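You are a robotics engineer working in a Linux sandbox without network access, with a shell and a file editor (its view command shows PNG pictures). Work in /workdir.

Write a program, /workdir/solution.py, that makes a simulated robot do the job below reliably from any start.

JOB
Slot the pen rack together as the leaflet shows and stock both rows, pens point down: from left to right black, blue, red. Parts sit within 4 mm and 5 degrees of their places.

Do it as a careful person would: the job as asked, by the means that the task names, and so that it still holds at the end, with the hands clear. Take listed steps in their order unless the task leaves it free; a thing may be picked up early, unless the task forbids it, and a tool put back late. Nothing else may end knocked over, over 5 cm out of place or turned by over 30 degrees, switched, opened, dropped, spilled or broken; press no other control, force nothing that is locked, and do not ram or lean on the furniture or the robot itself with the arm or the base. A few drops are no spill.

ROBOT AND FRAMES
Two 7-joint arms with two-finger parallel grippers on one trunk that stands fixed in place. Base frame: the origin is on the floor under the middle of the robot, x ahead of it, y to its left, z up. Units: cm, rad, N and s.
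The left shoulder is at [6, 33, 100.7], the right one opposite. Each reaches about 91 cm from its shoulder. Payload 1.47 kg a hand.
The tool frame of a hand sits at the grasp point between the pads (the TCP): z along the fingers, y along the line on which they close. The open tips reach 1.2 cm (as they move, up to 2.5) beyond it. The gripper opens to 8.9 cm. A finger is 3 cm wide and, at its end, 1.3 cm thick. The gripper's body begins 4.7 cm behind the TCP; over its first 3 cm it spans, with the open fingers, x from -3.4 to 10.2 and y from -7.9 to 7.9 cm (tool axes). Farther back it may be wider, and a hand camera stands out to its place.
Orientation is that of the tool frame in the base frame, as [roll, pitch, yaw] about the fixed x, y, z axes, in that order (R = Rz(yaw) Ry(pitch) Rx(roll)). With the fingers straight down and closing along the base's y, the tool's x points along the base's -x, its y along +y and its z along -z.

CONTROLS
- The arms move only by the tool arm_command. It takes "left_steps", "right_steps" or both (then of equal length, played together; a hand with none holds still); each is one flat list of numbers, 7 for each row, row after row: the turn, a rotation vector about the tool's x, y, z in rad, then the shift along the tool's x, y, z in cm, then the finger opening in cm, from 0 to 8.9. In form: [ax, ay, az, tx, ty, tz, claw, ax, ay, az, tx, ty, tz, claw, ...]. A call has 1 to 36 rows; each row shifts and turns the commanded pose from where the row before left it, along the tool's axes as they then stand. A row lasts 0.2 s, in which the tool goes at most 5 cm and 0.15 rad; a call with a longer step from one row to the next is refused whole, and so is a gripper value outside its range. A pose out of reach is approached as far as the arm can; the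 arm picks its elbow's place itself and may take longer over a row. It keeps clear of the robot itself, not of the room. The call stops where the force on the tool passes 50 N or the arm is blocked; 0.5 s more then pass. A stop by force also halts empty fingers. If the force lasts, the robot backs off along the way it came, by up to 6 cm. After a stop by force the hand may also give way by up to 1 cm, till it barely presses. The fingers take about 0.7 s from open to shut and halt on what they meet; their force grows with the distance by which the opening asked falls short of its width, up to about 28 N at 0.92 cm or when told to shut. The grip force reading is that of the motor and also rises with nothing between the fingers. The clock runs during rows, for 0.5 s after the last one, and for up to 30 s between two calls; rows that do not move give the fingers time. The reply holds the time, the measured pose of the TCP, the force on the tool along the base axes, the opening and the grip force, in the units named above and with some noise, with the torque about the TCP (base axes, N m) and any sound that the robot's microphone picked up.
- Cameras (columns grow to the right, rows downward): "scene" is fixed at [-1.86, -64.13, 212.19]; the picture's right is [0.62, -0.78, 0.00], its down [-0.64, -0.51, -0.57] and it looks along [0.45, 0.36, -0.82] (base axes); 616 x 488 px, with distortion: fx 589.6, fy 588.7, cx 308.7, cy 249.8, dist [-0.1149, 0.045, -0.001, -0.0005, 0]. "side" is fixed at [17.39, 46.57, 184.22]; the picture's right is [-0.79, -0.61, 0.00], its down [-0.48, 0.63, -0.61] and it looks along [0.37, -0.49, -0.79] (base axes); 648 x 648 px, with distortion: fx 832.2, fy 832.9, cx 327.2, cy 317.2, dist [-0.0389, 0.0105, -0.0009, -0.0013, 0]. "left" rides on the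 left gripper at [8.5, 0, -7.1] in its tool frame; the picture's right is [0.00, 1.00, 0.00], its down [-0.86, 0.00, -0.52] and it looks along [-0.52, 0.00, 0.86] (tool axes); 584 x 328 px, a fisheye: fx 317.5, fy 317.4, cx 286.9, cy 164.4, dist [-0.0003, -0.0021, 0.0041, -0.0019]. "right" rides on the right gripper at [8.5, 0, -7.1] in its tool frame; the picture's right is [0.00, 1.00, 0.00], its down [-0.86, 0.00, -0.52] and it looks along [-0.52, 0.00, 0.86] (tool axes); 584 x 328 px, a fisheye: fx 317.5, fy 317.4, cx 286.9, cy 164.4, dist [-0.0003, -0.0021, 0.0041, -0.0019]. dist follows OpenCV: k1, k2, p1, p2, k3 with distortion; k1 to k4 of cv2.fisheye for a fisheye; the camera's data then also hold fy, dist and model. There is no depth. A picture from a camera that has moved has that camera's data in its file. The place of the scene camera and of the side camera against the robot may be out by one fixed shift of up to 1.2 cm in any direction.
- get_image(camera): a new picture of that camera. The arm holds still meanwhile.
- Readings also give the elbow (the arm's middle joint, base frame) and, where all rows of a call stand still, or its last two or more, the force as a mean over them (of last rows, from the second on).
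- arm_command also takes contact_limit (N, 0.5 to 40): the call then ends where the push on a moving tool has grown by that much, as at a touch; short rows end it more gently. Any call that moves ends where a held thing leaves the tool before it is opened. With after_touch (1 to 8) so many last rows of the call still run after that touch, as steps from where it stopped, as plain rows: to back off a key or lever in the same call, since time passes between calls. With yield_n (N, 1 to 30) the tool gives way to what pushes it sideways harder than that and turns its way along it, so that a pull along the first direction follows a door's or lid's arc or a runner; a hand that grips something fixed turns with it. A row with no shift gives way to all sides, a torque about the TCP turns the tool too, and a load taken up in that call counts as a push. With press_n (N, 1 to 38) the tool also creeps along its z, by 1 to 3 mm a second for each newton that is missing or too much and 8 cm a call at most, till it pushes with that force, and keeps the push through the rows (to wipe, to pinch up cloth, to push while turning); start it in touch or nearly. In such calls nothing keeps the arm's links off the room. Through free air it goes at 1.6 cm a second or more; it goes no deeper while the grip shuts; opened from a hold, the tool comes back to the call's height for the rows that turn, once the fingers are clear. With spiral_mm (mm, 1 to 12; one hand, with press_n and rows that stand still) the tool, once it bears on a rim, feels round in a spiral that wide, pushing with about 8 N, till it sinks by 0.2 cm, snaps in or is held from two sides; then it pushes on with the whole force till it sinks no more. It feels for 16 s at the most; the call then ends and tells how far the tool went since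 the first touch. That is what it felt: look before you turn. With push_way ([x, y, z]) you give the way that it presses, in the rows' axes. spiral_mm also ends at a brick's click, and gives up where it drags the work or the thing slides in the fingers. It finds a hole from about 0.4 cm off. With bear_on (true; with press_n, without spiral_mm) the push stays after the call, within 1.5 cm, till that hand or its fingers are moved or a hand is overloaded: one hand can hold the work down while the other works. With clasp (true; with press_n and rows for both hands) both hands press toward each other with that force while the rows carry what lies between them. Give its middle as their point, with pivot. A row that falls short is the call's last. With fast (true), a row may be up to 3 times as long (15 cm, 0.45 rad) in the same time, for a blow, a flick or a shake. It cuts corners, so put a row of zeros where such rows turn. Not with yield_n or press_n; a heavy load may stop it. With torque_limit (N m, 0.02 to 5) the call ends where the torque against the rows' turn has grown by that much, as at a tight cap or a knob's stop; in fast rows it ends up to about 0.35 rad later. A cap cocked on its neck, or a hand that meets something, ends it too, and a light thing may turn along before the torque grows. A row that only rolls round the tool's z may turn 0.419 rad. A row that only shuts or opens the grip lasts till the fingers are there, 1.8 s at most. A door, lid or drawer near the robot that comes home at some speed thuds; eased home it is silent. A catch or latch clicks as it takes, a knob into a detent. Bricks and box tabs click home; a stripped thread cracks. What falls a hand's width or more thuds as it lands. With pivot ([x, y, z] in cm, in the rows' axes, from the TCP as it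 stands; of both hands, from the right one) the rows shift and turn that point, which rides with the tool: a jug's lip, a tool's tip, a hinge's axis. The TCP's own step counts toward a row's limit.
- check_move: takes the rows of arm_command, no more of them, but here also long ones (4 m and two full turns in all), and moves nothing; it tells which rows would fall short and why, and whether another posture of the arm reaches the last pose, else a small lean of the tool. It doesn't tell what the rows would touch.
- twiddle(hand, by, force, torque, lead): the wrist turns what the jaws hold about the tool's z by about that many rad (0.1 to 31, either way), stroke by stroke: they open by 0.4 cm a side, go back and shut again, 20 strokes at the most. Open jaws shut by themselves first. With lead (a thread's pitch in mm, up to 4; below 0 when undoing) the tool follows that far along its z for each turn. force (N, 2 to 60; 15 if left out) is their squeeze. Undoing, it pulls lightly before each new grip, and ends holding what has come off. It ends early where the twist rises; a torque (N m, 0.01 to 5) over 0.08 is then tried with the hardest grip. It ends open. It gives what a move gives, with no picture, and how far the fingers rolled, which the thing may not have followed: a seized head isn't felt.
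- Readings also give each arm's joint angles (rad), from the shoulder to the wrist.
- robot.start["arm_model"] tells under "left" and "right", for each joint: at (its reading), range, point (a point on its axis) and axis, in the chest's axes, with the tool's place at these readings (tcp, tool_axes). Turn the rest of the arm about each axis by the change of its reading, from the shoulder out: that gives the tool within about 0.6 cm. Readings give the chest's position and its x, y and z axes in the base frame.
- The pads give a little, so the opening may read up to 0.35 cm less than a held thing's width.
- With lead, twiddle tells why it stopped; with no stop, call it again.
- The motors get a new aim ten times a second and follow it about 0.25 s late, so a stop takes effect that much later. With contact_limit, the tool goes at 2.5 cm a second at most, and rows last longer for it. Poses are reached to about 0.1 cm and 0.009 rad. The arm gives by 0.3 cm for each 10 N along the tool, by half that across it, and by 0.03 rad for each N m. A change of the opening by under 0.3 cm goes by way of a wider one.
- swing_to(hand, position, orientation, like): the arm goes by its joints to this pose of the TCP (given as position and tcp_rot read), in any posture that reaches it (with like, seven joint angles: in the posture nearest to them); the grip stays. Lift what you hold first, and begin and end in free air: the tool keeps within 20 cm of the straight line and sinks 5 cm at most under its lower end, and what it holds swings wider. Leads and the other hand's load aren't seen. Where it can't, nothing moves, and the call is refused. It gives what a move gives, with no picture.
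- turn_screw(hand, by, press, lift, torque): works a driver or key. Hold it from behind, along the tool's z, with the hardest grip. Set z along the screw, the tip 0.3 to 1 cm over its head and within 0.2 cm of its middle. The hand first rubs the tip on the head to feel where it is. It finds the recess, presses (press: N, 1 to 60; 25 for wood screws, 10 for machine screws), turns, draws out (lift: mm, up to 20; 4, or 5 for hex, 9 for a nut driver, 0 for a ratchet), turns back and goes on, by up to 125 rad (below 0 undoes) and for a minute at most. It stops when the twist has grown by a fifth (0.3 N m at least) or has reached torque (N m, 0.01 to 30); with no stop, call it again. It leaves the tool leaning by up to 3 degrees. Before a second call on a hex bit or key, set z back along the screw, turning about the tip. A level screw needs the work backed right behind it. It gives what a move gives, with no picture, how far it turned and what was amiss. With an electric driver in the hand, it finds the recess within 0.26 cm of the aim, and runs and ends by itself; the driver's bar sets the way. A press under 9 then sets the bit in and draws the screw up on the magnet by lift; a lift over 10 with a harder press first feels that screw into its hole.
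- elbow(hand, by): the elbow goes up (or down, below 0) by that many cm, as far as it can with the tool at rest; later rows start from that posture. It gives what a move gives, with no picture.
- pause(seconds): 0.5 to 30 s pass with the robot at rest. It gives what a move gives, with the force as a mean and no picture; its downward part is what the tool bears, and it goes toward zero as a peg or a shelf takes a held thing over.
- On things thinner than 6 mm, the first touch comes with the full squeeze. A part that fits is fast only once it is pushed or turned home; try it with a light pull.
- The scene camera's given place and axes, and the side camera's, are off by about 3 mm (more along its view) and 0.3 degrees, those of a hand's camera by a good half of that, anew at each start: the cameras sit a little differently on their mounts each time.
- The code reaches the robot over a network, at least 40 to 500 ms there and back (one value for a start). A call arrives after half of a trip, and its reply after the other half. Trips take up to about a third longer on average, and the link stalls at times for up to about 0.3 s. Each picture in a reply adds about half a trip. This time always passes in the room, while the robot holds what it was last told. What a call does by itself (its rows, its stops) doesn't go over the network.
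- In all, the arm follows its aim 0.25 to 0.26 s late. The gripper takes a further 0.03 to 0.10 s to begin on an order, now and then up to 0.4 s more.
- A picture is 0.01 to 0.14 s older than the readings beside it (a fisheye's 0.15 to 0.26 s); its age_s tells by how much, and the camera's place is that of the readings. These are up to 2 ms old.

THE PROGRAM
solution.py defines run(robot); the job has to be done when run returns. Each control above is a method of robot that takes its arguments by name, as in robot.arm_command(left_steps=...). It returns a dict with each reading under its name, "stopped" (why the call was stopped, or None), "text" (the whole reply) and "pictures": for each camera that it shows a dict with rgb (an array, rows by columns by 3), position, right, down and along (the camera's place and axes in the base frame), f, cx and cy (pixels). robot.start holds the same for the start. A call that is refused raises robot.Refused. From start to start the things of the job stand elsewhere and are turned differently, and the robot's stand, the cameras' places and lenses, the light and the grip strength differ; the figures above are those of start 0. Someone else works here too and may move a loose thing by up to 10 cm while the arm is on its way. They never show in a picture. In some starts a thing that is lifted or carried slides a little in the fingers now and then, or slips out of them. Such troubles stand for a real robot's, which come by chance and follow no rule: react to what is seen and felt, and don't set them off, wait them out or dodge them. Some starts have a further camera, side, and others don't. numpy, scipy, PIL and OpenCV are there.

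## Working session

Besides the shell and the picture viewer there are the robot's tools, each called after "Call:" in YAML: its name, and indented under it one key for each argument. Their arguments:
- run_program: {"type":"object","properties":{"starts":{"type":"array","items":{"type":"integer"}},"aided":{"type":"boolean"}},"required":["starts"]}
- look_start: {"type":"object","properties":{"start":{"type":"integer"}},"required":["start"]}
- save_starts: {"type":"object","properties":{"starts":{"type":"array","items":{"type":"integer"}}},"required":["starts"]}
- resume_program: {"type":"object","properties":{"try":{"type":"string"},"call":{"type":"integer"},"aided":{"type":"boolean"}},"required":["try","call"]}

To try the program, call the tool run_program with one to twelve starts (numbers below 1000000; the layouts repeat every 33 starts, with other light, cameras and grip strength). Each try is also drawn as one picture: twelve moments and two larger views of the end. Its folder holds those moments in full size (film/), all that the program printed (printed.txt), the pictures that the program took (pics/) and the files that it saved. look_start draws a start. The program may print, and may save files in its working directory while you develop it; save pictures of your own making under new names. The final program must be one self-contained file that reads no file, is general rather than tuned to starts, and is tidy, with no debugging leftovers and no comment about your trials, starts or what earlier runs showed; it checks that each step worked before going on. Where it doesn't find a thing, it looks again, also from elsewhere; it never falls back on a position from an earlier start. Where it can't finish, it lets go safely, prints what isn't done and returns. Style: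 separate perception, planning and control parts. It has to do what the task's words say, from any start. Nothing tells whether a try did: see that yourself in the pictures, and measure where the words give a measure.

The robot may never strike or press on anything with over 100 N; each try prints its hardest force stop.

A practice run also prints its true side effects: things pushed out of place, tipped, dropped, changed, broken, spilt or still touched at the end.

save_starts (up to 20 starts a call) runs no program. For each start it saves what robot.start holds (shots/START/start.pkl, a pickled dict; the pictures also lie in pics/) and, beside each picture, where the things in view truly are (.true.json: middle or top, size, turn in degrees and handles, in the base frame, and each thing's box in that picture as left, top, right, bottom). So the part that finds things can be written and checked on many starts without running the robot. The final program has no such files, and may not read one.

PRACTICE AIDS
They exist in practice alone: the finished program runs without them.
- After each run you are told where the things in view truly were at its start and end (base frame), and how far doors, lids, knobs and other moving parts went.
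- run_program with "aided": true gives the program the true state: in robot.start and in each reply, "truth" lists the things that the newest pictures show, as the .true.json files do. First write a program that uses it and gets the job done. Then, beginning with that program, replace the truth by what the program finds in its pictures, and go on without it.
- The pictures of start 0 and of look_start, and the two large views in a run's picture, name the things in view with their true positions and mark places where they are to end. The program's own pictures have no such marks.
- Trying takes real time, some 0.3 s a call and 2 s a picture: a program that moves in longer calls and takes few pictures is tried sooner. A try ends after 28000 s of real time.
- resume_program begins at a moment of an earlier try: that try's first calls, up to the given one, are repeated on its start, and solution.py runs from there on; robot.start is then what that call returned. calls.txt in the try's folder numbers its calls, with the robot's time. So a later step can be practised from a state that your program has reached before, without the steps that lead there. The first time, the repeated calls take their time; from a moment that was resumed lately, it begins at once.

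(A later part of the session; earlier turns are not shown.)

```bash
cd /workdir; cat src/55_arms.py src/40_body.py src/45_plan.py
```

```text
# ======================================================================
# Control: getting about
# ======================================================================

class Arms:
    """Moves both hands among the things of the scene."""

    def __init__(self, robot, scene):
        self.scene, self.hands = scene, (Hand(robot, "left"), Hand(robot, "right"))
        self.hands[0].other, self.hands[1].other = self.hands[::-1]

    @property
    def loaded(self):
        """The hand that holds a part, or None."""
        return next((hand for hand in self.hands if hand.load is not None), None)

    def nearest(self, thing):
        return min(self.hands, key=lambda hand: np.linalg.norm(thing.middle - hand.shoulder))

    def obstacles(self, hand):
        return Boxes.joined([self.scene.obstacles(hand.load), hand.other.boxes().grown(hand.other.berth), hand.other.reserved])

    def route(self, hand, goal):
        """A load stays low over the work place, away from the table's edges, and with room under it to slide."""
        obstacles, area = self.obstacles(hand), np.array([stand.middle for stand in self.scene.stands.values()])
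        for sag, margins in ((SLIDE, (1.5, 0.8)), (SLIDE / 2, (0.8,)), (0, (0.8, 0.3))) if hand.load else ():
            router, hanging = Router(hand.body(sag), hand.aim, goal, obstacles), hand.tool[2, 3] - hand.load.boxes.lowest
            with contextlib.suppress(Blocked):
                return router.improve(*router.search(margins, area), lambda points: self.scene.risk_at(points - hanging * Z))
            note('no route with sag', sag)
        return Router(hand.body(), hand.aim, goal, obstacles).search((3.0, 1.8, 0.8, 0.3))[0]

    def travel(self, hand, goal):
        route = self.route(hand, goal)
        if not hand.can_pass(route):
            raise Blocked(f"the {hand.name} arm cannot follow its route")
        hand.go(*route, step=4.5 if hand.load is None else 2.5)
        hand.trim(0.7)
        note(hand.name[0], 'travel', len(route), rpy(hand.tool), 'q', hand.joints)

    def above(self, hand, tool, most=SLIDE + 0.8):
        """The pose as far over a tool pose, up to a limit, as the hand can go straight."""
        steps = np.array([moved(tool, up * Z) for up in np.linspace(0, most, 7)])
        room = hand.body().assess(steps, self.obstacles(hand), 0.3)[0]
        return steps[max(0, np.cumprod(room > min(room[0] - 0.15, 0.3)).sum() - 1)]

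    def park(self, hand, yielding=True):
        """Take a hand up and back, and its elbow to the top; if the other arm is in the way, that goes first."""
        home = hand_pose((41, hand.side * 42, 111), 0)
        try:
            if gap_between(hand.aim, home)[0] > 1.0:
                self.travel(hand, home)
        except Blocked:
            if not yielding:
                raise
            self.park(hand.other, False)
            self.travel(hand, home)
        if abs(hand.joints[2]) > 0.3 and hand.load is None:
            hand.swing(home)
            note('swung', hand.joints)

    def wake(self, hand):
        """Bring a hand from wherever it starts to above the table."""
        hand.opening = WIDE_OPEN
        above = moved(hand.aim, max(0, 111 - hand.aim[2, 3]) * Z)
        hand.go(above, pose(above[:3, :3], (50, hand.side * 30, 111)), step=4.5)
        hand.swing(hand_pose((63, hand.side * 19, 108), 0, 25))

    def withdraw(self, hand):
        """After trouble, take a hand gently straight up until it is clear of everything."""
        if hand.load is None and hand.opening == 0:
            hand.grip(hand.gap + 0.3)
        steps = np.array([moved(hand.aim, up * Z) for up in np.arange(0, 9, 0.5)])
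        room = hand.body().assess(steps, self.obstacles(hand), 0.1)[0]
        target = steps[np.minimum(room, 1.0).argmax()]
        if gap_between(hand.aim, target)[0] > 0.1:
            hand.feel(target, limit=8.0, step=0.3)


# ======================================================================
# Control: looking
# ======================================================================

SUSPECT, FOUND = 0.35, 0.55                  # the support that a missing part must have before a close look, and after it
MOST_SEARCHES = 3                            # in vain, for one kind of part


class Eyes:
    """Takes the hands' cameras to where they tell most, and keeps the scene up to date."""

    def __init__(self, arms):
        self.arms, self.scene, self.hands = arms, arms.scene, arms.hands
        self.acquainted, self.sought_in_vain = False, []

    def overview(self, thorough):
        """Pictures of the whole work place, each time from a little elsewhere; a loaded hand joins in only to be thorough."""
        views = []
        for hand in self.hands:
            if hand.load is not None and not thorough:
                views.append(hand.look())
                continue
            for x, y, azimuth, tilt in ((63, 19, 0, 25), (68, 31, -25, 48)):
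                offset = RANDOM.uniform((-3, -1, 0), (1, 3, 3)) * (hand.pictures > 1) + 3 * Z * (hand.load is not None)
                with contextlib.suppress(Blocked):
                    self.arms.travel(hand, hand_pose(((x, y, 108) + offset) * [1, hand.side, 1], hand.side * azimuth, tilt))
                    if hand.load is None and hand.opening < WIDE_OPEN:
                        hand.grip(WIDE_OPEN)
                views.append(hand.look())
        return views

    def inspect(self, hand, things, count=1, known=(), with_mount=False, lowest=91.0):
        """Pictures from the places where the hand's camera adds most to what the known views tell about the things."""
        targets, views = {thing: Boxes.joined([self.scene.boxes(thing), hand.other.boxes()]) for thing in things}, []
        for _ in range(count):
            options = plan_viewpoints(hand.body(), hand.camera, hand.aim, targets, [*known, *views], self.arms.obstacles(hand), with_mount, lowest)
            for option in options[:12]:
                with contextlib.suppress(Blocked):
                    self.arms.travel(hand, option)
                    break
                note('blocked', rpy(option))
            views.append(hand.look())
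        return views

    def look_around(self, hands, things, count=2, known=(), **options):
        """Pictures of things by each of some hands in turn, with the other one out of the way."""
        views = []
        for hand in hands:
            self.arms.park(hand.other)
            views += self.inspect(hand, things, count, [*known, *views], **options)
        return views

    def survey(self, thorough):
        """Find out anew how everything stands."""
        views = self.overview(thorough)
        self.scene.survey(views)
        if not self.acquainted:
            self.get_acquainted(views)
        if self.arms.loaded is None:
            self.verify(self.scene.carried_by(self.scene.base), views)
            self.scene.strike_off([part for part in self.scene.loose() if self.scene.missing(*part.kind) < 0])      # of a wrong colour
            for kind in dict.fromkeys(seat.kind for seat in SEATS):
                while self.scene.missing(*kind) > 0 and self.sought_in_vain.count(kind) < MOST_SEARCHES:
                    if not self.search(kind, views):
                        self.sought_in_vain.append(kind)
                        break

    def get_acquainted(self, views):
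        """Find the parts where they are laid out, and how the cameras sit."""
        stores = [self.scene.stands[HOLDER], self.scene.stands[PEN_BLOCK]]
        self.scene.find_plates(views)
        for stand in stores:
            self.scene.take_stock(stand, views)
        close = [view for hand in self.hands for view in self.look_around([hand], [self.scene.base], 3, with_mount=True)]
        self.scene.calibrate(views + close)
        for stand in stores:
            closer = views + self.look_around([self.arms.nearest(stand)], self.scene.carried_by(stand) or [stand], 2, views)
            self.scene.take_stock(stand, closer)
            self.scene.confirm(stand, closer)
        self.acquainted = True

    def search(self, kind, overview):
        """Look for a missing part from ever more places; a find counts once it has had a close look."""
        fallen = let_fall(kind[0], self.scene.last_known(*kind), self.scene.boxes())
        places, looked_at, close = [Thing(kind[0], fallen, astray=True), *self.scene.stands.values()], [], []
        for _ in range(9):
            views = overview + close[-6:]
            part, support = self.scene.seek(*kind, views, [thing for thing in looked_at[-2:] if thing.astray])
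            distances = [np.linalg.norm(part.middle - thing.middle) for thing in looked_at if part is not None and thing.astray]
            if support > FOUND and min(distances[-2:], default=np.inf) < 3.0:
                self.scene.enter(part, views)
                return True
            if support > FOUND or (support > SUSPECT and min(distances, default=np.inf) > 1.0):
                places.insert(0, part)
            if not places:
                break
            looked_at.append(places.pop(0))
            hands = self.hands if looked_at[-1] is self.scene.base else [self.arms.nearest(looked_at[-1])]
            close += self.look_around(hands, looked_at[-1:], 2, views, lowest=94.0)
        return False

    def verify(self, parts, views):
        """Whether parts sit in the rack, from the top down. One that fails a closer look too is struck off, unless it bears others."""
        amiss = []
        for part in sorted(parts, key=lambda part: -SEATS.index(part.seat)):
            if self.scene.is_home(part, views) or self.scene.bears(part):
                continue
            closer = self.look_around(self.hands, [part], lowest=94.0)
            if self.scene.measure_rack(closer) and not self.scene.is_home(part, closer):
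                amiss.append(part.seat)
                part.dislodge()
                self.scene.strike_off([part])
        return amiss


# ======================================================================
# Planning: the robot's own body
# ======================================================================

UPPER_ARM, FOREARM, FOREARM_KINK = 29.77, 35.12, math.radians(12.75)
WRIST_BACK, WRIST_ASIDE = 24.7, 7.6          # from the TCP back along the tool, then aside to the wrist
CAMERA = pose(Rotation.from_matrix([[0, -0.8563, -0.5165], [1, 0, 0], [0, -0.5165, 0.8563]]).as_matrix(), (8.5, 0, -7.1))
WIDE_OPEN, FINGER = 8.9, 1.21                # widest opening, thickness of a fingertip


def fingertip(gap):
    """How far the tips reach beyond the TCP at an opening."""
    return float(np.interp(gap, [0, 2, 4.5, 6.5, WIDE_OPEN], [2.44, 2.5, 2.34, 1.98, 1.24]))


def finger_boxes(gap):
    """Both fingers: tip, shank and knuckle."""
    tip, face = fingertip(gap), gap / 2
    knuckle = np.interp(gap, [0.5, 2.4, 6.0, WIDE_OPEN], [-1.1, -1.4, -2.2, -3.4])
    steps = ((FINGER, tip - 1.0, tip), (1.6, knuckle, tip - 1.0), (min(4.1, 8.0 - face), -11.0, knuckle))
    return Boxes.spanning(*[(-1.5, 1.5, side * face, side * (face + thickness), back, front)
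                            for thickness, back, front in steps for side in (1, -1)])


PALM = Boxes.spanning((-3.7, 3.7, -5.2, 5.2, -15, -4.7),         # housing
                      (3.7, 11.1, -1.4, 1.4, -16, -6.3),         # camera on its stalk
                      (-6.6, -3.7, -2.0, 2.0, -14.5, -7.7),      # motor
                      (-4.4, 4.4, -4.4, 4.4, -30, -15))          # last link


class Posture:
    """How an arm stands for each of a stack of tool poses, with its elbow turned toward a direction."""

    def __init__(self, shoulder, poses, toward=Z):
        axis = poses[:, :3, 2]
        corner = poses[:, :3, 3] - WRIST_BACK * axis
        forearm = unit(corner - shoulder)
        for _ in range(7):
            aside = unit(forearm - dot(forearm, axis) * axis)
            wrist = corner - WRIST_ASIDE * aside
            span = np.linalg.norm(wrist - shoulder, axis=1, keepdims=True)
            out = (wrist - shoulder) / span
            up = unit(toward - dot(out, toward) * out)
            drop = np.arccos(np.clip((FOREARM ** 2 + span ** 2 - UPPER_ARM ** 2) / (2 * FOREARM * span), -1, 1))
            cosine, sine = np.cos(drop + FOREARM_KINK), np.sin(drop + FOREARM_KINK)
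            forearm, above = cosine * out - sine * up, sine * out + cosine * up
        bend = unit(axis - dot(axis, forearm) * forearm)
        elbow = wrist - FOREARM * (np.cos(drop) * out - np.sin(drop) * up)
        self.spare = UPPER_ARM + FOREARM - span[:, 0]
        self.twist = np.arctan2(dot(np.cross(-above, bend), forearm), dot(-above, bend))[:, 0]
        self.flex = np.arccos(np.clip(dot(forearm, axis), -1, 1))[:, 0]
        self.roll = np.arctan2(dot(aside, poses[:, :3, 1]), dot(aside, poses[:, :3, 0]))[:, 0]
        self.frames = np.stack([frames_from(aside, axis, (corner + wrist) / 2),         # the wrist, and its taper toward the hand
                                frames_from(0.8 * aside + 0.6 * axis, 0.8 * axis - 0.6 * aside, wrist + 0.6 * aside + 5.8 * axis),
                                frames_from(above, forearm, wrist - 16 * forearm),
                                frames_from(np.cross(out, up), unit(elbow - shoulder), (shoulder + 2 * elbow) / 3)], 1)
        self.halves = np.array([(8.0, 6.0, 4.8), (5.0, 4.8, 2.3), (5.5, 6.0, 20.0), (6.5, 6.5, 15.0)])
        radius = dot(elbow - shoulder, up)       # the arm may swing its elbow outward of where it is expected
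        self.swung = frames_from(up, out, elbow - 0.3 * radius * up + (0.7 * radius + 6) * np.sign(shoulder[1]) * np.cross(up, out))

    @property
    def ease(self):
        """Up to 0.6 for a posture that is neither stretched nor twisted."""
        return (0.2 * np.minimum(self.spare, 3) - 0.3 * np.maximum(1.3 - self.spare, 0) - 0.1 * abs(self.roll)
                - np.maximum(0.7 - self.flex, 0))

    def feasible(self, spare=0.6):
        """Within reach, and with the wrist's joints well inside their ranges."""
        return ((self.spare > spare) & (self.spare < 40) & (self.flex > 0.3) & (self.flex < 2.6)
                & (abs(self.twist) < 2.0) & (abs(self.roll) < 2.75))


class Body:
    """One arm with its hand and whatever the hand carries, as boxes."""

    def __init__(self, shoulder, gap, load=None, margin=0.0):
        self.shoulder = shoulder
        self.hand = Boxes.joined([finger_boxes(gap).grown(margin), PALM.grown(0.3)] + ([] if load is None else [load]))

    def boxes(self, tool, elbow):
        posture = Posture(self.shoulder, tool[None], elbow - self.shoulder)
        return Boxes.joined([self.hand.placed(tool), Boxes(posture.frames[0], posture.halves)])

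    def rooms(self, poses, obstacles):
        """The room around each of the body's boxes at each pose, and the postures."""
        posture = Posture(self.shoulder, poses)
        frames = np.concatenate([poses[:, None] @ self.hand.frames, posture.frames, posture.swung[:, None]], 1)
        return obstacles.gaps(frames, np.vstack([self.hand.halves, posture.halves + 0.7, (10, 7, 8)])), posture

    def assess(self, poses, obstacles, spare=0.6):
        """The room around the body at each pose, -inf where the arm cannot go, and the postures."""
        poses = np.reshape(poses, (-1, 4, 4))
        posture, room = Posture(self.shoulder, poses), np.full(len(poses), -np.inf)
        fine = posture.feasible(spare)
        room[fine] = self.rooms(poses[fine], obstacles)[0].min(1)
        return room, posture


# ======================================================================
# Planning: routes and viewpoints
# ======================================================================

SLIDE = 1.8                                  # how far a carried thing may slide down in the fingers unnoticed


def landmarks(body, start, goal):
    """The ends of a way, and tool poses through which it might lead."""
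    nodes = [start, goal]
    for end in (start, goal):
        inward = unit((body.shoulder - end[:3, 3]) * [1, 1, 0])
        for up, back in itertools.product((3, 7, 12, 18), (0, 4, 10)):
            nodes.append(moved(end, up * Z + back * inward))
        for way, far in itertools.product((-end[:3, 2], inward, np.sign(body.shoulder[1]) * Y), (5, 12)):
            nodes.append(moved(end, far * way))
        for height, back, swivel in itertools.product((97, 106), (0, 8), (-110, -55, 0, 55, 110)):
            place = end[:3, 3] + back * inward
            lean = spin(np.cross(Z, inward), 15)
            nodes.append(shift(place[0], place[1], height) @ lean @ hand_pose((0, 0, 0), heading(-inward) + swivel))
    for share, height in itertools.product((0.3, 0.5, 0.7), (95, 100, 106)):
        for end in (start, goal, line(start, goal, 1e3, 90)[1]):
            nodes.append(moved(end, np.append((start * (1 - share) + goal * share)[:2, 3], height) - end[:3, 3]))
    return np.array(nodes)


class Router:
    """Finds the corner poses of a way from a start to a goal."""

    def __init__(self, body, start, goal, obstacles):
        self.body, self.ends, self.obstacles = body, np.array([start, goal]), obstacles
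        self.end_rooms, posture = body.rooms(self.ends, obstacles)
        self.cramped = not posture.feasible(0.1)[0]

    def room_on(self, a, b):
        """The least room on a straight leg; near the ends of the way, each box may be as tight as it is there."""
        poses = line(a, b, 1.0, 4.0)
        rooms, posture = self.body.rooms(poses, self.obstacles)
        away = np.linalg.norm(poses[:, :3, 3] - self.ends[:, None, :3, 3], axis=2)
        if not (posture.feasible(0.1) | (self.cramped & (away[0] < 3))).all():
            return -np.inf
        allowed = (self.end_rooms[:, None] - 0.1 + 0.2 * np.maximum(away - 3, 0)[..., None]).min(0)
        return rooms[rooms < allowed].min(initial=np.inf)

    def search(self, margins, area=None):
        """A short way with the first margin of room that can be had, and that margin. The area is a set of points to stay among."""
        nodes = landmarks(self.body, *self.ends)
        if area is not None:
            spots = np.vstack([area, self.ends[:, :3, 3]])[:, :2]
            nodes = nodes[((nodes[:, :2, 3] > spots.min(0) - 4.1) & (nodes[:, :2, 3] < spots.max(0) + 4.1)).all(1)]
        rooms, posture = self.body.assess(nodes, self.obstacles, 0.1)
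        angles = angles_between(nodes, nodes)
        lengths = np.hypot(np.linalg.norm(nodes[:, None, :3, 3] - nodes[:, :3, 3], axis=2), 0.3 * angles) + 6
        direct = (angles < 150) & (abs(posture.roll - posture.roll[:, None]) < 2.6)      # not round the wrist's end stop
        room_on = functools.cache(lambda a, b: self.room_on(nodes[a], nodes[b]))
        for margin in margins if rooms[1] > -0.7 else ():
            usable = (rooms >= min(margin, max(0.0, rooms[:2].min()))) | (np.arange(len(nodes)) < 2)
            costs = np.where(usable & usable[:, None] & direct, lengths, 0)
            for _ in range(1200):
                before, path = dijkstra(costs, indices=0, return_predecessors=True)[1], [1]
                while before[path[0]] >= 0:
                    path.insert(0, before[path[0]])
                if path[0] != 0:
                    break
                blocked = next((leg for leg in sorted(map(sorted, zip(path, path[1:]))) if room_on(*leg) < margin), None)
                if blocked is None:
                    return list(nodes[path[1:]]), margin
                costs[blocked, blocked[::-1]] = 0
        raise Blocked("there is no free way for the arm")

    def improve(self, corners, margin, risk):
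        """Shift corners at random, keeping each change that leaves the way free and lowers the risk summed along it."""
        def price(*poses):
            legs = [(np.linspace(a[:3, 3], b[:3, 3], 5), gap_between(a, b)) for a, b in zip(poses, poses[1:])]
            return sum(risk(points).mean() * math.hypot(distance, 0.3 * angle) for points, (distance, angle) in legs)

        path = [self.ends[0]] + corners
        for spread in np.linspace(4.0, 0.8, 240) if len(path) > 2 else ():
            index = RANDOM.integers(1, len(path) - 1)
            before, old, after = path[index - 1:index + 2]
            between = line(before, after, 1e3, 15)
            new = pose(RANDOM.choice([old, RANDOM.choice(between)])[:3, :3], old[:3, 3] + spread * RANDOM.normal(size=3))
            if price(before, new, after) < price(before, old, after) and self.room_on(before, new) >= margin <= self.room_on(new, after):
                path[index] = new
        return path[1:]


def view_information(view, thing, others, with_mount):
    """What a picture from a view tells about the thing's pose, and about the camera's mount."""
    outline = Outline(view, thing.shape, thing.frame, others, stride=3)
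    world, _, slopes = outline.linearise(thing.frame)
    rows = np.hstack([twist_slopes(world, slopes, thing.doubt[1])] + [-twist_slopes(world, slopes, view.pose)] * with_mount)
    return 3 * rows.T @ (rows * outline.weight[:, None])


def plan_viewpoints(body, camera, tool, targets, views, obstacles, with_mount, lowest):
    """Tool poses, best first, from which a hand's camera adds most to what the views tell about the targets.

    The targets map each thing to the boxes that may hide it.
    """
    centre, size = np.mean([thing.boxes.frames[:, :3, 3].mean(0) for thing in targets], 0), 6000
    outward = unit(RANDOM.normal(size=(size, 3)))
    outward[:, 2] = 0.25 + abs(outward[:, 2])
    eyes = centre + unit(outward) * (15 + np.minimum(RANDOM.exponential(10, (size, 1)), 35))
    along = unit(unit(centre - eyes) + 0.13 * RANDOM.normal(size=(size, 3)))
    tools = frames_from(unit(np.cross(along, RANDOM.normal(size=(size, 3)))), along, eyes) @ inverse(CAMERA)
    posture = Posture(body.shoulder, tools)
    easy = posture.feasible(2.0) & (abs(posture.roll) < 2.3) & (abs(posture.twist) < 1.5)
    tools = tools[easy & (tools[:, 2, 2] < -0.3) & (tools[:, 2, 3] > lowest)][:1200]
    tools = tools[body.assess(tools, obstacles)[0] > 2.0][:130]
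    doubts = np.array([gap_between(tool, option) @ np.array([0.01, 0.004]) for option in tools])
    for thing, others in targets.items():
        known = np.diag(np.concatenate([thing.doubt[0]] + [MOUNT_SPREAD] * with_mount) ** -2.0)
        known = known + sum(view_information(view, thing, others, with_mount) for view in views)
        floor = np.diag(np.tile(np.repeat([0.012, 0.0008], 3), 1 + with_mount) ** 2)      # no picture does better
        for index, option in enumerate(tools):
            gain = view_information(View(camera, option @ CAMERA, body.hand.placed(option)), thing, others, with_mount)
            doubts[index] += np.linalg.slogdet(np.linalg.inv(known + gain) + floor)[1] * (1 + (thing.grasp is not None))
    return tools[np.argsort(doubts)]
```

```bash
cd /workdir; cat src/35_find.py src/36_strays.py; cat dev/tail.py
```

```text
# ======================================================================
# Perception: finding the things on the table
# ======================================================================

TABLE_Z = 74.0
WORK_AREA = ((42.0, 108.0), (-56.0, 64.0))
CELL = 0.5
SEEN = 0.45                                  # share of a thing's edges that must show for it to count as there
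HARDLY_SEEN = 0.3                            # below this, even a part that is known to have gone home counts as absent
CLEARLY_SEEN = 0.7                           # the same for a lying plate, which half matches itself one hole further on

# How far a guess of a pose may be out: shifts in cm and turns in rad.
STANDING = np.array([1.0, 1.0, 0.03, 0.002, 0.002, 0.12])        # a thing on the table
UNMOVED = np.array([0.15, 0.15, 0.03, 0.002, 0.002, 0.015])      # the same, if nobody has touched it
IN_HAND = {SIDE: np.array([0.4, 0.04, 0.4, 0.006, 0.1, 0.006]), HEADER: np.array([0.4, 0.04, 0.4, 0.006, 0.1, 0.006]),
           PLATE: np.array([0.2, 0.04, 0.2, 0.012, 0.1, 0.012]), PEN: np.array([0.12, 0.1, 0.4, 0.01, 0.025, 0.01])}   # pinch's axes
LOOSELY_HELD = np.array([0.5, 0.15, 0.5, 0.05, 0.2, 0.04])       # the same in a makeshift grasp
STORED = {SIDE: np.array([0.15, 0.15, 0.05, 0.05, 0.004, 0.015]), HEADER: np.array([0.15, 0.2, 0.05, 0.004, 0.05, 0.015]),
          PEN: np.array([0.2, 0.2, 0.1, 0.04, 0.04, 1e-4])}
SEATED = {SIDE: np.array([0.06, 0.07, 0.05, 0.05, 0.004, 0.008]), HEADER: np.array([0.1, 0.35, 0.06, 0.006, 0.03, 0.01]),
          PLATE: np.array([0.12, 0.35, 0.06, 0.006, 0.015, 0.012]), PEN: np.array([0.2, 0.2, 0.1, 0.09, 0.09, 1e-4])}
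TIPPED = 0.062                                                   # how far the side panels can lean in their grooves
LINKED = np.array([1, 1, 1, 0.2, 1, 1])                          # the share of that left to a side panel under a plate
LEANING = {SIDE: np.eye(6)[3], HEADER: np.eye(6)[4]}             # the turn by which a panel leans in its slot
UNSEATED = np.array([0, 0, 0.25, 0.01, 0.01, 0])                 # more, where a part may not have gone home


def plan_grid(height):
    xs, ys = (np.arange(low, high, CELL) for low, high in WORK_AREA)
    return np.stack(np.meshgrid(xs, ys, [height], indexing="ij"), -1)[:, :, 0]


def plan_maps(views, colour, height, others):
    """Two maps of the level plane at a height: how much it looks like the colour, and whether it does in all views."""
    grid = plan_grid(height)
    total, count, always = np.zeros(grid.shape[:2]), np.zeros(grid.shape[:2]), np.ones(grid.shape[:2])
    for view in views:
        seen = view.sees(grid.reshape(-1, 3), others).reshape(grid.shape[:2])
        labels = label(view.colours(view.project(grid)))
        total += seen * (labels[..., LABELS[colour]] - labels[..., LABELS["table"]] * (colour != "table"))
        count += seen
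        always = np.where(seen, np.minimum(always, labels[..., LABELS[colour]]), always)
    return (total / np.maximum(count, 1)).astype(np.float32), np.where(count > 0, always, 0.2).astype(np.float32)


def spot(views, others, colour, depth, width, height, count, yaws=range(-90, 90, 4), open_back=False):
    """Likely places, best first, of a level rectangle of one colour with something else around it."""
    grid, (alike, always) = plan_grid(height), plan_maps(views, colour, height, others)
    span = int((math.hypot(depth, width) / 2 + 2.5) / CELL)
    offsets = np.stack(np.meshgrid(*[np.arange(-span, span + 1) * CELL] * 2, [0], indexing="ij"), -1)[:, :, 0]
    scores = []
    for yaw in yaws:
        local = offsets @ spin(Z, yaw)[:3, :3]
        outside = np.maximum(abs(local[..., 0]) - depth / 2, abs(local[..., 1]) - width / 2)
        inside = np.clip(0.5 - outside / CELL, 0, 1).astype(np.float32)
        ring = ((outside > 0.3) & (outside < 1.8) & ~(open_back & (local[..., 0] > depth / 2))).astype(np.float32)
        scores.append(cv2.filter2D(alike, -1, inside / inside.sum()) - 1.5 * cv2.filter2D(always, -1, ring / ring.sum()))
    best, which, places = np.max(scores, 0), np.argmax(scores, 0), []
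    while len(places) < count and best.max() > 0.15:
        at = np.unravel_index(best.argmax(), best.shape)
        places.append(shift(grid[at][0], grid[at][1], TABLE_Z) @ spin(Z, yaws[which[at]]))
        best[np.linalg.norm(grid - grid[at], axis=2) < 3.0] = -np.inf
    return places


def upright(frame, height=TABLE_Z):
    return shift(frame[0, 3], frame[1, 3], height) @ spin(Z, heading(frame[:3, 0]))


def find_stand(shape, sought, unknown, views, others):
    """The base, the panel holder or the pen block, sought alone or as a group; things not yet known may fill some room in it."""
    depth, width, height = 2 * shape.boxes.halves[0]
    guesses = spot(views, others, shape.colour, depth, width, TABLE_Z + height, 2)
    guesses = [guess @ spin(Z, yaw) for guess in guesses for yaw in range(0, 360, 90 if shape is BASE else 360)]
    return best_of(Fit(sought, guess, views, STANDING, Boxes.joined([others, unknown.placed(guess)]), reaches=(8, 4, 2.5, 2))
                   for guess in guesses)


def find_plates(views, others):
    """Fits of a hole plate lying level on its rest or on the table, best first, each at another place."""
    fits = [Fit(PLATE, moved(guess, (height + SHEET / 2) * Z), views, STANDING, others, reaches=(7, 4, 2.5, 2))
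            for height in (REST_HEIGHT, 0.0) for guess in spot(views, others, "white", PLATE_WIDTH, PLATE_LENGTH, TABLE_Z + height + SHEET, 6)]
    return distinct(fits, 3.0)


def find_leaflet(views, others):
    """Rough pose of the leaflet, from the pale strip where it meets the table."""
    places = spot(views, others, "white", 4.0, 42.0, TABLE_Z, 1, range(-46, 47, 2), open_back=True)
    return places[0] @ shift(-2.0, 0, 0) if places else None


def distinct(fits, distance):
    kept = []
    for fit in sorted(fits, key=lambda fit: -fit.support):
        if all(gap_between(fit.frame, other.frame)[0] > distance for other in kept):
            kept.append(fit)
    return kept


def find_panels(holder, views, others):
    """For each slot of the holder: the shape, the place in the holder and the fit of the panel that suits it best."""
    found = [None] * len(HOLDER_SLOTS)
    for _ in range(2):
        for index, slot in enumerate(HOLDER_SLOTS):
            hiding = Boxes.joined([others] + [entry[0].boxes.placed(entry[2].frame) for at, entry in enumerate(found)
                                              if entry and at != index and entry[2].support > SEEN])
            options = [(shape, slot @ spin(Z, yaw)) for shape, yaw in ((SIDE, 90), (SIDE, -90), (HEADER, 0))]
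            found[index] = max(((shape, place, Fit(shape, holder @ place, views, STORED[shape], hiding, start=lean * LEANING[shape]))
                                for shape, place in options for lean in (-0.05, 0.0, 0.05)), key=lambda entry: entry[2].evidence)
    return found


def fit_slid(fit, shape, guess, views, spread, others, pinch):
    """A poor fit of a held thing, or a clearly better one for the thing slid down or swivelled between the pads."""
    down, wider = -unit(pinch[2, :3] * [1, 0, 1]), spread * [3, 2, 3, 2, 2, 2]
    starts = [np.concatenate([far * down, angle * Y]) for far in np.arange(0, 3.6, 0.7) for angle in (0, 0.14, -0.14, 0.3, -0.3)]
    best = best_of(Fit(shape, guess, views, wider, others, pinch, reaches=(9, 5, 3, 2), start=start) for start in starts)
    return best if best.evidence > fit.evidence + 5 + 0.08 * fit.count else fit


def print_faces_front(header, views, others):
    """Whether the blue band shows on the front of the header (1), on its back (-1) or is not seen (0)."""
    votes = 0.0
    for side in (-1, 1):
        band = apply(header, [(side * 0.3, y, z) for y in np.arange(-7.5, 7.6, 0.5) for z in (10.0, 10.6, 11.2)])
        for view in views:
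            seen = view.sees(band, Boxes.joined([others, HEADER.boxes.placed(header)]))
            if seen.any():
                red, _, blue = view.colours(view.project(band[seen])[None])[0].T
                votes -= side * ((blue > 1.4 * red).sum() - 0.15 * seen.sum())
    return int(np.sign(votes)) if abs(votes) > 5 else 0


def pen_colour(pen, views, others):
    """Colour of the barrel of a pen at this pose, or None if no pen shows there."""
    barrel = apply(pen, np.arange(8.0, 12.1, 0.2)[:, None] * Z)
    votes = np.zeros(len(COLOURS) + 1)
    for view in views:
        broadside = np.linalg.norm(np.cross(unit(view.pose[:3, 3] - barrel[-1]), pen[:3, 2]))
        seen = view.sees(barrel, others) & (broadside > 0.2)
        if seen.any():
            counts = [tinted(view.colours(view.project(barrel[seen])[None]), colour).sum() for colour in COLOURS]
            votes += broadside * np.array(counts + [(seen.sum() - sum(counts)) / 2])
    return (*COLOURS, None)[votes.argmax()] if votes.sum() >= 2 else None


# ======================================================================
# Perception: finding a part that has fallen, in whatever attitude
# ======================================================================

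SEARCH_HEIGHT = 20.0
ASTRAY = np.array([0.3, 0.3, 0.3, 0.04, 0.04, 0.04])
SHOWS = {HEADER: ["white", "blue"], HOLDER: ["black"], PEN_BLOCK: ["black"]}      # the other things show only white
LYING = {SIDE: spin(X, 90), PLATE: np.eye(4), HEADER: spin(Y, 90), PEN: spin(Y, 90)}
LOOKALIKES = {SIDE: [spin(Z, 180)], PLATE: [shift(0, y) for y in COLUMN_Y if y], HEADER: [shift(0, 0, HEADER_HEIGHT) @ spin(X, 180)],
              PEN: [shift(0, 0, 12.87) @ spin(X, 180)]}                           # motions that leave much of a part's outline in place


def table_map(views, others):
    """Which cells of the plan grid lie on the table top."""
    green = cv2.morphologyEx((plan_maps(views, "table", TABLE_Z, others)[1] > 0.5).astype(np.uint8), cv2.MORPH_OPEN, np.ones((5, 5)))
    return cv2.fillConvexPoly(0 * green, cv2.convexHull(cv2.findNonZero(green)), 1) > 0 if green.any() else green > 0


def cells_of(points):
    return np.rint((points - [WORK_AREA[0][0], WORK_AREA[1][0], TABLE_Z + CELL / 2]) / CELL).astype(int)


def look_up(array, points):
    """Values of a plan map or of a volume at points; outside it, those of its border."""
    return np.take(array, np.ravel_multi_index(np.moveaxis(cells_of(points), -1, 0)[:array.ndim], array.shape, mode="clip"))


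def widen(mask, pixels):
    return cv2.dilate(mask.astype(np.float32), cv2.getStructuringElement(cv2.MORPH_ELLIPSE, (2 * pixels + 1,) * 2))


def marks_of(shape, colour):
    """Points of a part by what shows there: a colour or an edge."""
    if shape is PEN:
        return {colour: np.outer(np.r_[1.9:4.9:0.4, 8.2:12.9:0.4], Z), "white": np.outer([0.9, 5.5, 6.0, 6.5, 7.0, 7.4, 13.6], Z)}
    inner = apply(shape.boxes.frames[0], RANDOM.uniform(-13, 13, (6000, 3)) * (shape.boxes.halves[0] > SHEET))
    inner = inner[shape.boxes.holds(inner) & (np.linalg.norm(inner[:, None] - shape.points, axis=2).min(1) > 0.5)]
    if shape is PLATE:
        inner = inner[(abs(inner[:, 0]) > HOLE / 2) | (abs(inner[:, 1:2] - COLUMN_Y).min(1) > HOLE / 2)]
    return {"white": inner[:50], "edge": RANDOM.permutation(shape.points)[:70]}


def news_in(view, things, table, kinds):
    """How far off the known things are in each pixel, and for each kind of mark an image that is
    1 where it shows unexplained, near 0 where it may belong to something else and -1 where it does not show."""
    eye, rays = view.pose[:3, 3], view.camera.rays() @ view.pose[:3, :3].T
    depth = (TABLE_Z - eye[2]) / np.minimum(rays[..., 2], -1e-3)
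    strange = ~look_up(table, eye + depth[..., None] * rays)
    explained = {kind: strange.copy() for kind in kinds}
    for thing in [None] + things:
        distance = (view.blocked if thing is None else thing.boxes.grown(0.1)).distances(eye, rays)
        for kind in kinds:
            own = thing is None or thing.shape is LEAFLET or kind in (thing.colour, *SHOWS.get(thing.shape, ["white"]))
            explained[kind][distance < depth] = own
        depth = np.minimum(depth, distance)
    images = {}
    for kind in kinds:
        if kind == "edge":
            edges = cv2.Canny(np.clip(view.image, 0, 255).astype(np.uint8), 25, 50) * (widen(tinted(view.image, "white"), 2) > 0.5)
            edges[widen(explained[kind], 3) > 0] = 0
            for thing in things:
                outline = Outline(view, thing.shape, thing.frame, Boxes.joined(other.boxes for other in things if other is not thing))
                for pixel, along in zip(outline.pixels, 4 * outline.tangent):
                    cv2.line(edges, np.rint(pixel - along).astype(int), np.rint(pixel + along).astype(int), 0, 4)
            pixels_off = np.minimum(cv2.distanceTransform((edges == 0).astype(np.uint8), cv2.DIST_L2, 3), 20.0)
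            images[kind] = np.exp(-0.5 * (pixels_off / 3.0) ** 2)
        else:
            images[kind] = widen(tinted(view.image, kind), 1) * (2 - 0.85 * widen(explained[kind], 2)) - 1
    return depth, images


def clue_volumes(views, things, table, kinds):
    """For each kind of mark and each cell over the table, how much the views speak for such a mark there."""
    grid = np.stack([plan_grid(TABLE_Z + height) for height in np.arange(CELL / 2, SEARCH_HEIGHT, CELL)], 2).astype(np.float32)
    totals, count = {kind: np.zeros(grid.shape[:3], np.float32) for kind in kinds}, 1.0
    for view in views:
        depth, images = news_in(view, things, table, kinds)
        pixels = np.rint(view.project(grid)).astype(int)
        index = np.ravel_multi_index((pixels[..., 1], pixels[..., 0]), depth.shape, mode="clip")
        seen = ((pixels >= 0) & (pixels < view.camera.size)).all(-1)
        seen &= np.linalg.norm(grid - view.pose[:3, 3], axis=-1) < np.take(depth, index) + 0.2
        count = count + seen
        for kind in kinds:
            totals[kind] += seen * np.take(images[kind], index)
    over = np.pad(np.repeat(widen(table, 8)[1:-1, 1:-1, None] > 0, grid.shape[2] - 1, 2), ((1, 1), (1, 1), (0, 1)))
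    return grid, {kind: np.where(over, total / count, -1) for kind, total in totals.items()}


def likely_poses(marks, attitudes, origin, grid, volumes, count):
    """Poses at which a part's marks meet the clues: many random ones are shaken and thinned out in turn.

    Half of them start from the given attitudes, turned about the upright, and more of them start near the origin.
    """
    middle, weights = np.vstack(list(marks.values())).mean(0), sum(np.maximum(volume - 0.25, 0) ** 3 for volume in volumes.values())
    weights = weights / (12 + np.linalg.norm((grid - origin)[..., :2], axis=-1)) ** 2
    if not weights.any():
        return []
    soft = {kind: gaussian_filter(maximum_filter(volume, 2), 1.0) for kind, volume in volumes.items()}

    def scores(rotations, places, clues):
        points = {kind: (own - middle) @ rotations.as_matrix().transpose(0, 2, 1) + places[:, None] for kind, own in marks.items()}
        return sum(np.where(at[..., 2] > TABLE_Z - 0.3, look_up(clues[kind], at), -1).mean(1) for kind, at in points.items())

    size, anchors = 30000, np.vstack(list(marks.values()))
    usual = (Rotation.from_rotvec(np.outer(RANDOM.uniform(0, 2 * math.pi, size // 2), Z))
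             * Rotation.from_matrix(RANDOM.choice(attitudes, size // 2)[:, :3, :3]))
    rotations = Rotation.concatenate([usual, Rotation.from_quat(RANDOM.normal(size=(size // 2, 4)))])
    places = (grid.reshape(-1, 3)[RANDOM.choice(weights.size, size, p=weights.ravel() / weights.sum(dtype=float))]
              - rotations.apply(RANDOM.choice(anchors, size) - middle))
    for keep, stride, clues in ((4000, 1.5, soft), (1500, 1.0, soft), (600, 0.6, soft), (250, 0.4, volumes), (100, 0.2, volumes)):
        merit = scores(rotations, places, clues)
        best = np.argsort(-merit)[:keep]
        rotations, places, merit = rotations[best], places[best], merit[best]
        for _ in range(12 + 6000 // keep):
            steps = stride * RANDOM.normal(size=(keep, 6)) * (RANDOM.random((keep, 6)) < 0.5)
            turned, shifted = rotations * Rotation.from_rotvec(steps[:, 3:] / 6), places + rotations.apply(steps[:, :3])
            trial = scores(turned, shifted, clues)
            better = trial > merit
            rotations = Rotation.from_quat(np.where(better[:, None], turned.as_quat(), rotations.as_quat()))
            places[better], merit[better] = shifted[better], trial[better]
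    poses = []
    for index in np.argsort(-merit):
        frame = pose(rotations[index].as_matrix(), places[index]) @ shift(*-middle)
        if all(np.linalg.norm(apply(frame, anchors) - apply(other, anchors), axis=1).max() > 1.2 for other in poses):
            poses.append(frame)
    return poses[:count]


def pen_agreement(pen, colour, views, others):
    """How many more points along a pen show its colour where they should, and only there, than don't."""
    heights, total = np.r_[0.2:1.3:0.15, 2.0:4.8:0.6, 5.6:7.5:0.6, 8.3:11.4:0.6, 11.6:12.8:0.15], 0
    points, coloured = apply(pen, np.outer(heights, Z)), (heights > 7.8) | (abs(heights - 3.3) < 1.7)
    for view in views:
        seen = view.sees(points, others) & (np.linalg.norm(np.cross(unit(view.pose[:3, 3] - points), pen[:3, 2]), axis=1) > 0.4)
        total += np.where(tinted(view.colours(view.project(points)[None])[0], colour) == coloured, 1, -1)[seen].sum()
    return total


def let_fall(shape, frame, others):
    """The pose at which a part stops if it falls straight down."""
    falls = np.array([moved(frame, -drop * Z) for drop in np.arange(0, max(0.1, shape.boxes.placed(frame).lowest - TABLE_Z), 0.1)])
    rooms = others.gaps(falls[:, None] @ shape.boxes.frames, shape.boxes.halves).min(1)
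    return falls[np.cumprod(rooms > min(rooms[0], 0) - 0.05).sum() - 1]


def could_rest(shape, frame, points, others):
    """Whether a part with these points in it could be at a pose: borne by something, and not for the most part inside it."""
    boxes = shape.boxes.placed(frame)
    borne = boxes.lowest < TABLE_Z + REST_HEIGHT + 0.6 or others.gaps(boxes.frames, boxes.halves).min() < 0.6
    return borne and boxes.lowest > TABLE_Z - 0.6 and others.holds(apply(frame, points)).mean() < 0.5


def find_stray(shape, colour, views, things, table, last, hints):
    """The best fit of a part anywhere over the table, among the things that are known, or None.

    It was last known to be at one pose, and the hints are further poses to try.
    """
    marks, others = marks_of(shape, colour), Boxes.joined(thing.boxes for thing in things)
    attitudes = [last, LYING[shape], spin(X, 180) @ LYING[shape]]
    guesses = likely_poses(marks, attitudes, apply(last, shape.middle), *clue_volumes(views, things, table, list(marks)), 8)
    if shape is PLATE:
        guesses += [fit.frame for fit in find_plates(views, others)[:2]]

    def best_fits(frames):
        fits = [Fit(shape, frame, views, 2 * ASTRAY, others, frame @ shift(*shape.middle), reaches=(8, 4, 2.5, 2)) for frame in frames]
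        fits = [fit for fit in fits if could_rest(shape, fit.frame, marks[colour or "white"], others)
                and colour in (None, colour and pen_colour(fit.frame, views, others))]
        return sorted(fits, key=lambda fit: -fit.evidence - (pen_agreement(fit.frame, colour, views, others) if colour else 0))

    leading = best_fits(guesses + hints + [let_fall(shape, last, others)])[:2]
    return next(iter(best_fits([fit.frame @ motion for fit in leading for motion in [np.eye(4)] + LOOKALIKES[shape]])), None)


def facing_up(part, views, others):
    """The pose of a found part, with the header's print in front, a plate's z axis up and a pen's x axis up."""
    frame = part.frame
    if part.shape is HEADER and print_faces_front(frame, views, others) < 0:
        return frame @ spin(Z, 180)
    if part.shape is PLATE and frame[2, 2] < 0:
        return frame @ spin(Y, 180)
    return frame @ spin(Z, heading(frame[2, :2])) if part.shape is PEN else frame


# ---------------------------------------------------------------- development harness
import pickle, time, sys, traceback, os
np.set_printoptions(precision=2, suppress=True, linewidth=170)
class EndOfLog(BaseException): pass
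CPU_CAP=globals().get('CPU_CAP',750); CPU0=[0]
class Recorder:
    def __init__(s, robot, replay=None, upto=0):
        s.robot=robot; s.Refused=robot.Refused if robot else type('Refused',(Exception,),{})
        s.old=pickle.load(open(replay,'rb'))[:upto+1] if replay else []
        s.start=s.old[0][2] if s.old else robot.start
        s.log=[('start',{},s.start)]; s.time=0; s.truth=s.start.get('truth')
    def __getattr__(s,n):
        def f(**k):
            i=len(s.log)
            if s.robot is not None and time.process_time()-CPU0[0]>CPU_CAP: raise EndOfLog('cpu cap')
            if i<len(s.old):
                m,k0,o=s.old[i]
                if m!=n or k0.keys()!=k.keys(): raise EndOfLog(f'replay differs at {i}: {m} {list(k0)} vs {n} {list(k)}')
                if 'refused' in o: s.log.append((n,k,o)); raise s.Refused(o['refused'])
            else:
                if s.robot is None: raise EndOfLog('end')
                try: o=getattr(s.robot,n)(**k)
                except s.Refused as e:
                    s.log.append((n,k,{'refused':str(e)})); raise
            s.log.append((n,k,o)); s.time=o.get('time',s.time)
            if 'truth' in o: s.truth=o['truth']
            return o
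        return f
REC=None
NOTES=None
def note(*a):
    print(f'[{len(REC.log)-1} {REC.time:.0f}s]',*a,file=NOTES or sys.stdout,flush=True)
def rpy(F): return np.r_[F[:3,3],Rotation.from_matrix(F[:3,:3]).as_euler('xyz',degrees=True)]
def tw(F): t=as_twist(F); return np.r_[t[:3],np.degrees(t[3:])]
def extra(o): return ' | '.join(l for l in o['text'].split('\n') if not l.startswith(('left_','right_','time','chest','left joints','right joints')))[:400]
_call=Hand.call
def call(self,control,**k):
    o=_call(self,control,**k); opts={a:b for a,b in k.items() if not a.endswith('_steps') and control=='arm_command'}
    if opts or o.get('stopped') or extra(o) or VERBOSE: note(self.name[0],control[:5],opts,self.tool[:3,3],'F',self.force,'gap',self.gap,extra(o))
    return o
Hand.call=call
_view_init=View.__init__
def view_init(s,camera,given,blocked,rgb=None):
    _view_init(s,camera,given,blocked,rgb); s.rgb=rgb
    if rgb is not None and SEARCHING: SEARCHING[-1].append((s.camera,s.given,s.blocked,rgb))
SEARCHING=[]
View.__init__=view_init
def plain_scene(S):
    def t(x): return dict(name=x.name,frame=x.frame.copy(),carrier=x.carrier and x.carrier.name,place=x.place,colour=x.colour,astray=x.astray,seat=x.seat and x.seat.name)
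    return dict(things=[t(x) for x in S.things],gone=[t(x) for x in S.gone],inland=S.inland)
_search=Eyes.search
def search(E,kind,views):
    d=dict(kind=(NAMES[kind[0]],kind[1]),before=plain_scene(E.scene),first=len(views)); r=None; SEARCHING.append([(v.camera,v.given,v.blocked,v.rgb) for v in views])
    try:
        r=_search(E,kind,views); return r
    finally:
        views=SEARCHING.pop()
        d.update(result=r,after=plain_scene(E.scene),truths={i:o['truth'] for i,(_,_,o) in list(enumerate(REC.log))[-150:] if 'truth' in o and o.get('pictures')},
          start={h.name:{k:v for k,v in REC.start['pictures'][h.name].items() if k!='truth'} for h in E.hands},cams={h.name:(h.camera.error,h.camera.gains) for h in E.hands},
          views=[(next(h.name for h in E.hands if h.camera is c),g,b.frames,b.halves,cv2.imencode('.png',np.asarray(rgb,np.uint8))[1]) for c,g,b,rgb in views])
        pickle.dump(d,open(os.path.join(os.environ.get('DUMP','.'),f'search_{len(REC.log)-1:04d}.pkl'),'wb'))
Eyes.search=search
VERBOSE=False
_run=globals().get('main_run') or run
def run(robot,replay=REPLAY):
    global REC,NOTES
    if robot: NOTES=open('notes.txt','w')
    REC=Recorder(robot,*replay); t=CPU0[0]=time.process_time()
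    try: _run(REC)
    except EndOfLog as e: print('ENDOFLOG',e)
    except Exception: traceback.print_exc(file=NOTES or sys.stdout); print(traceback.format_exc()[-300:])
    finally:
        note('cpu',round(time.process_time()-t),'rss',__import__('resource').getrusage(0).ru_maxrss//1024)
        if robot: pickle.dump(REC.log,open('log.pkl','wb'))
```

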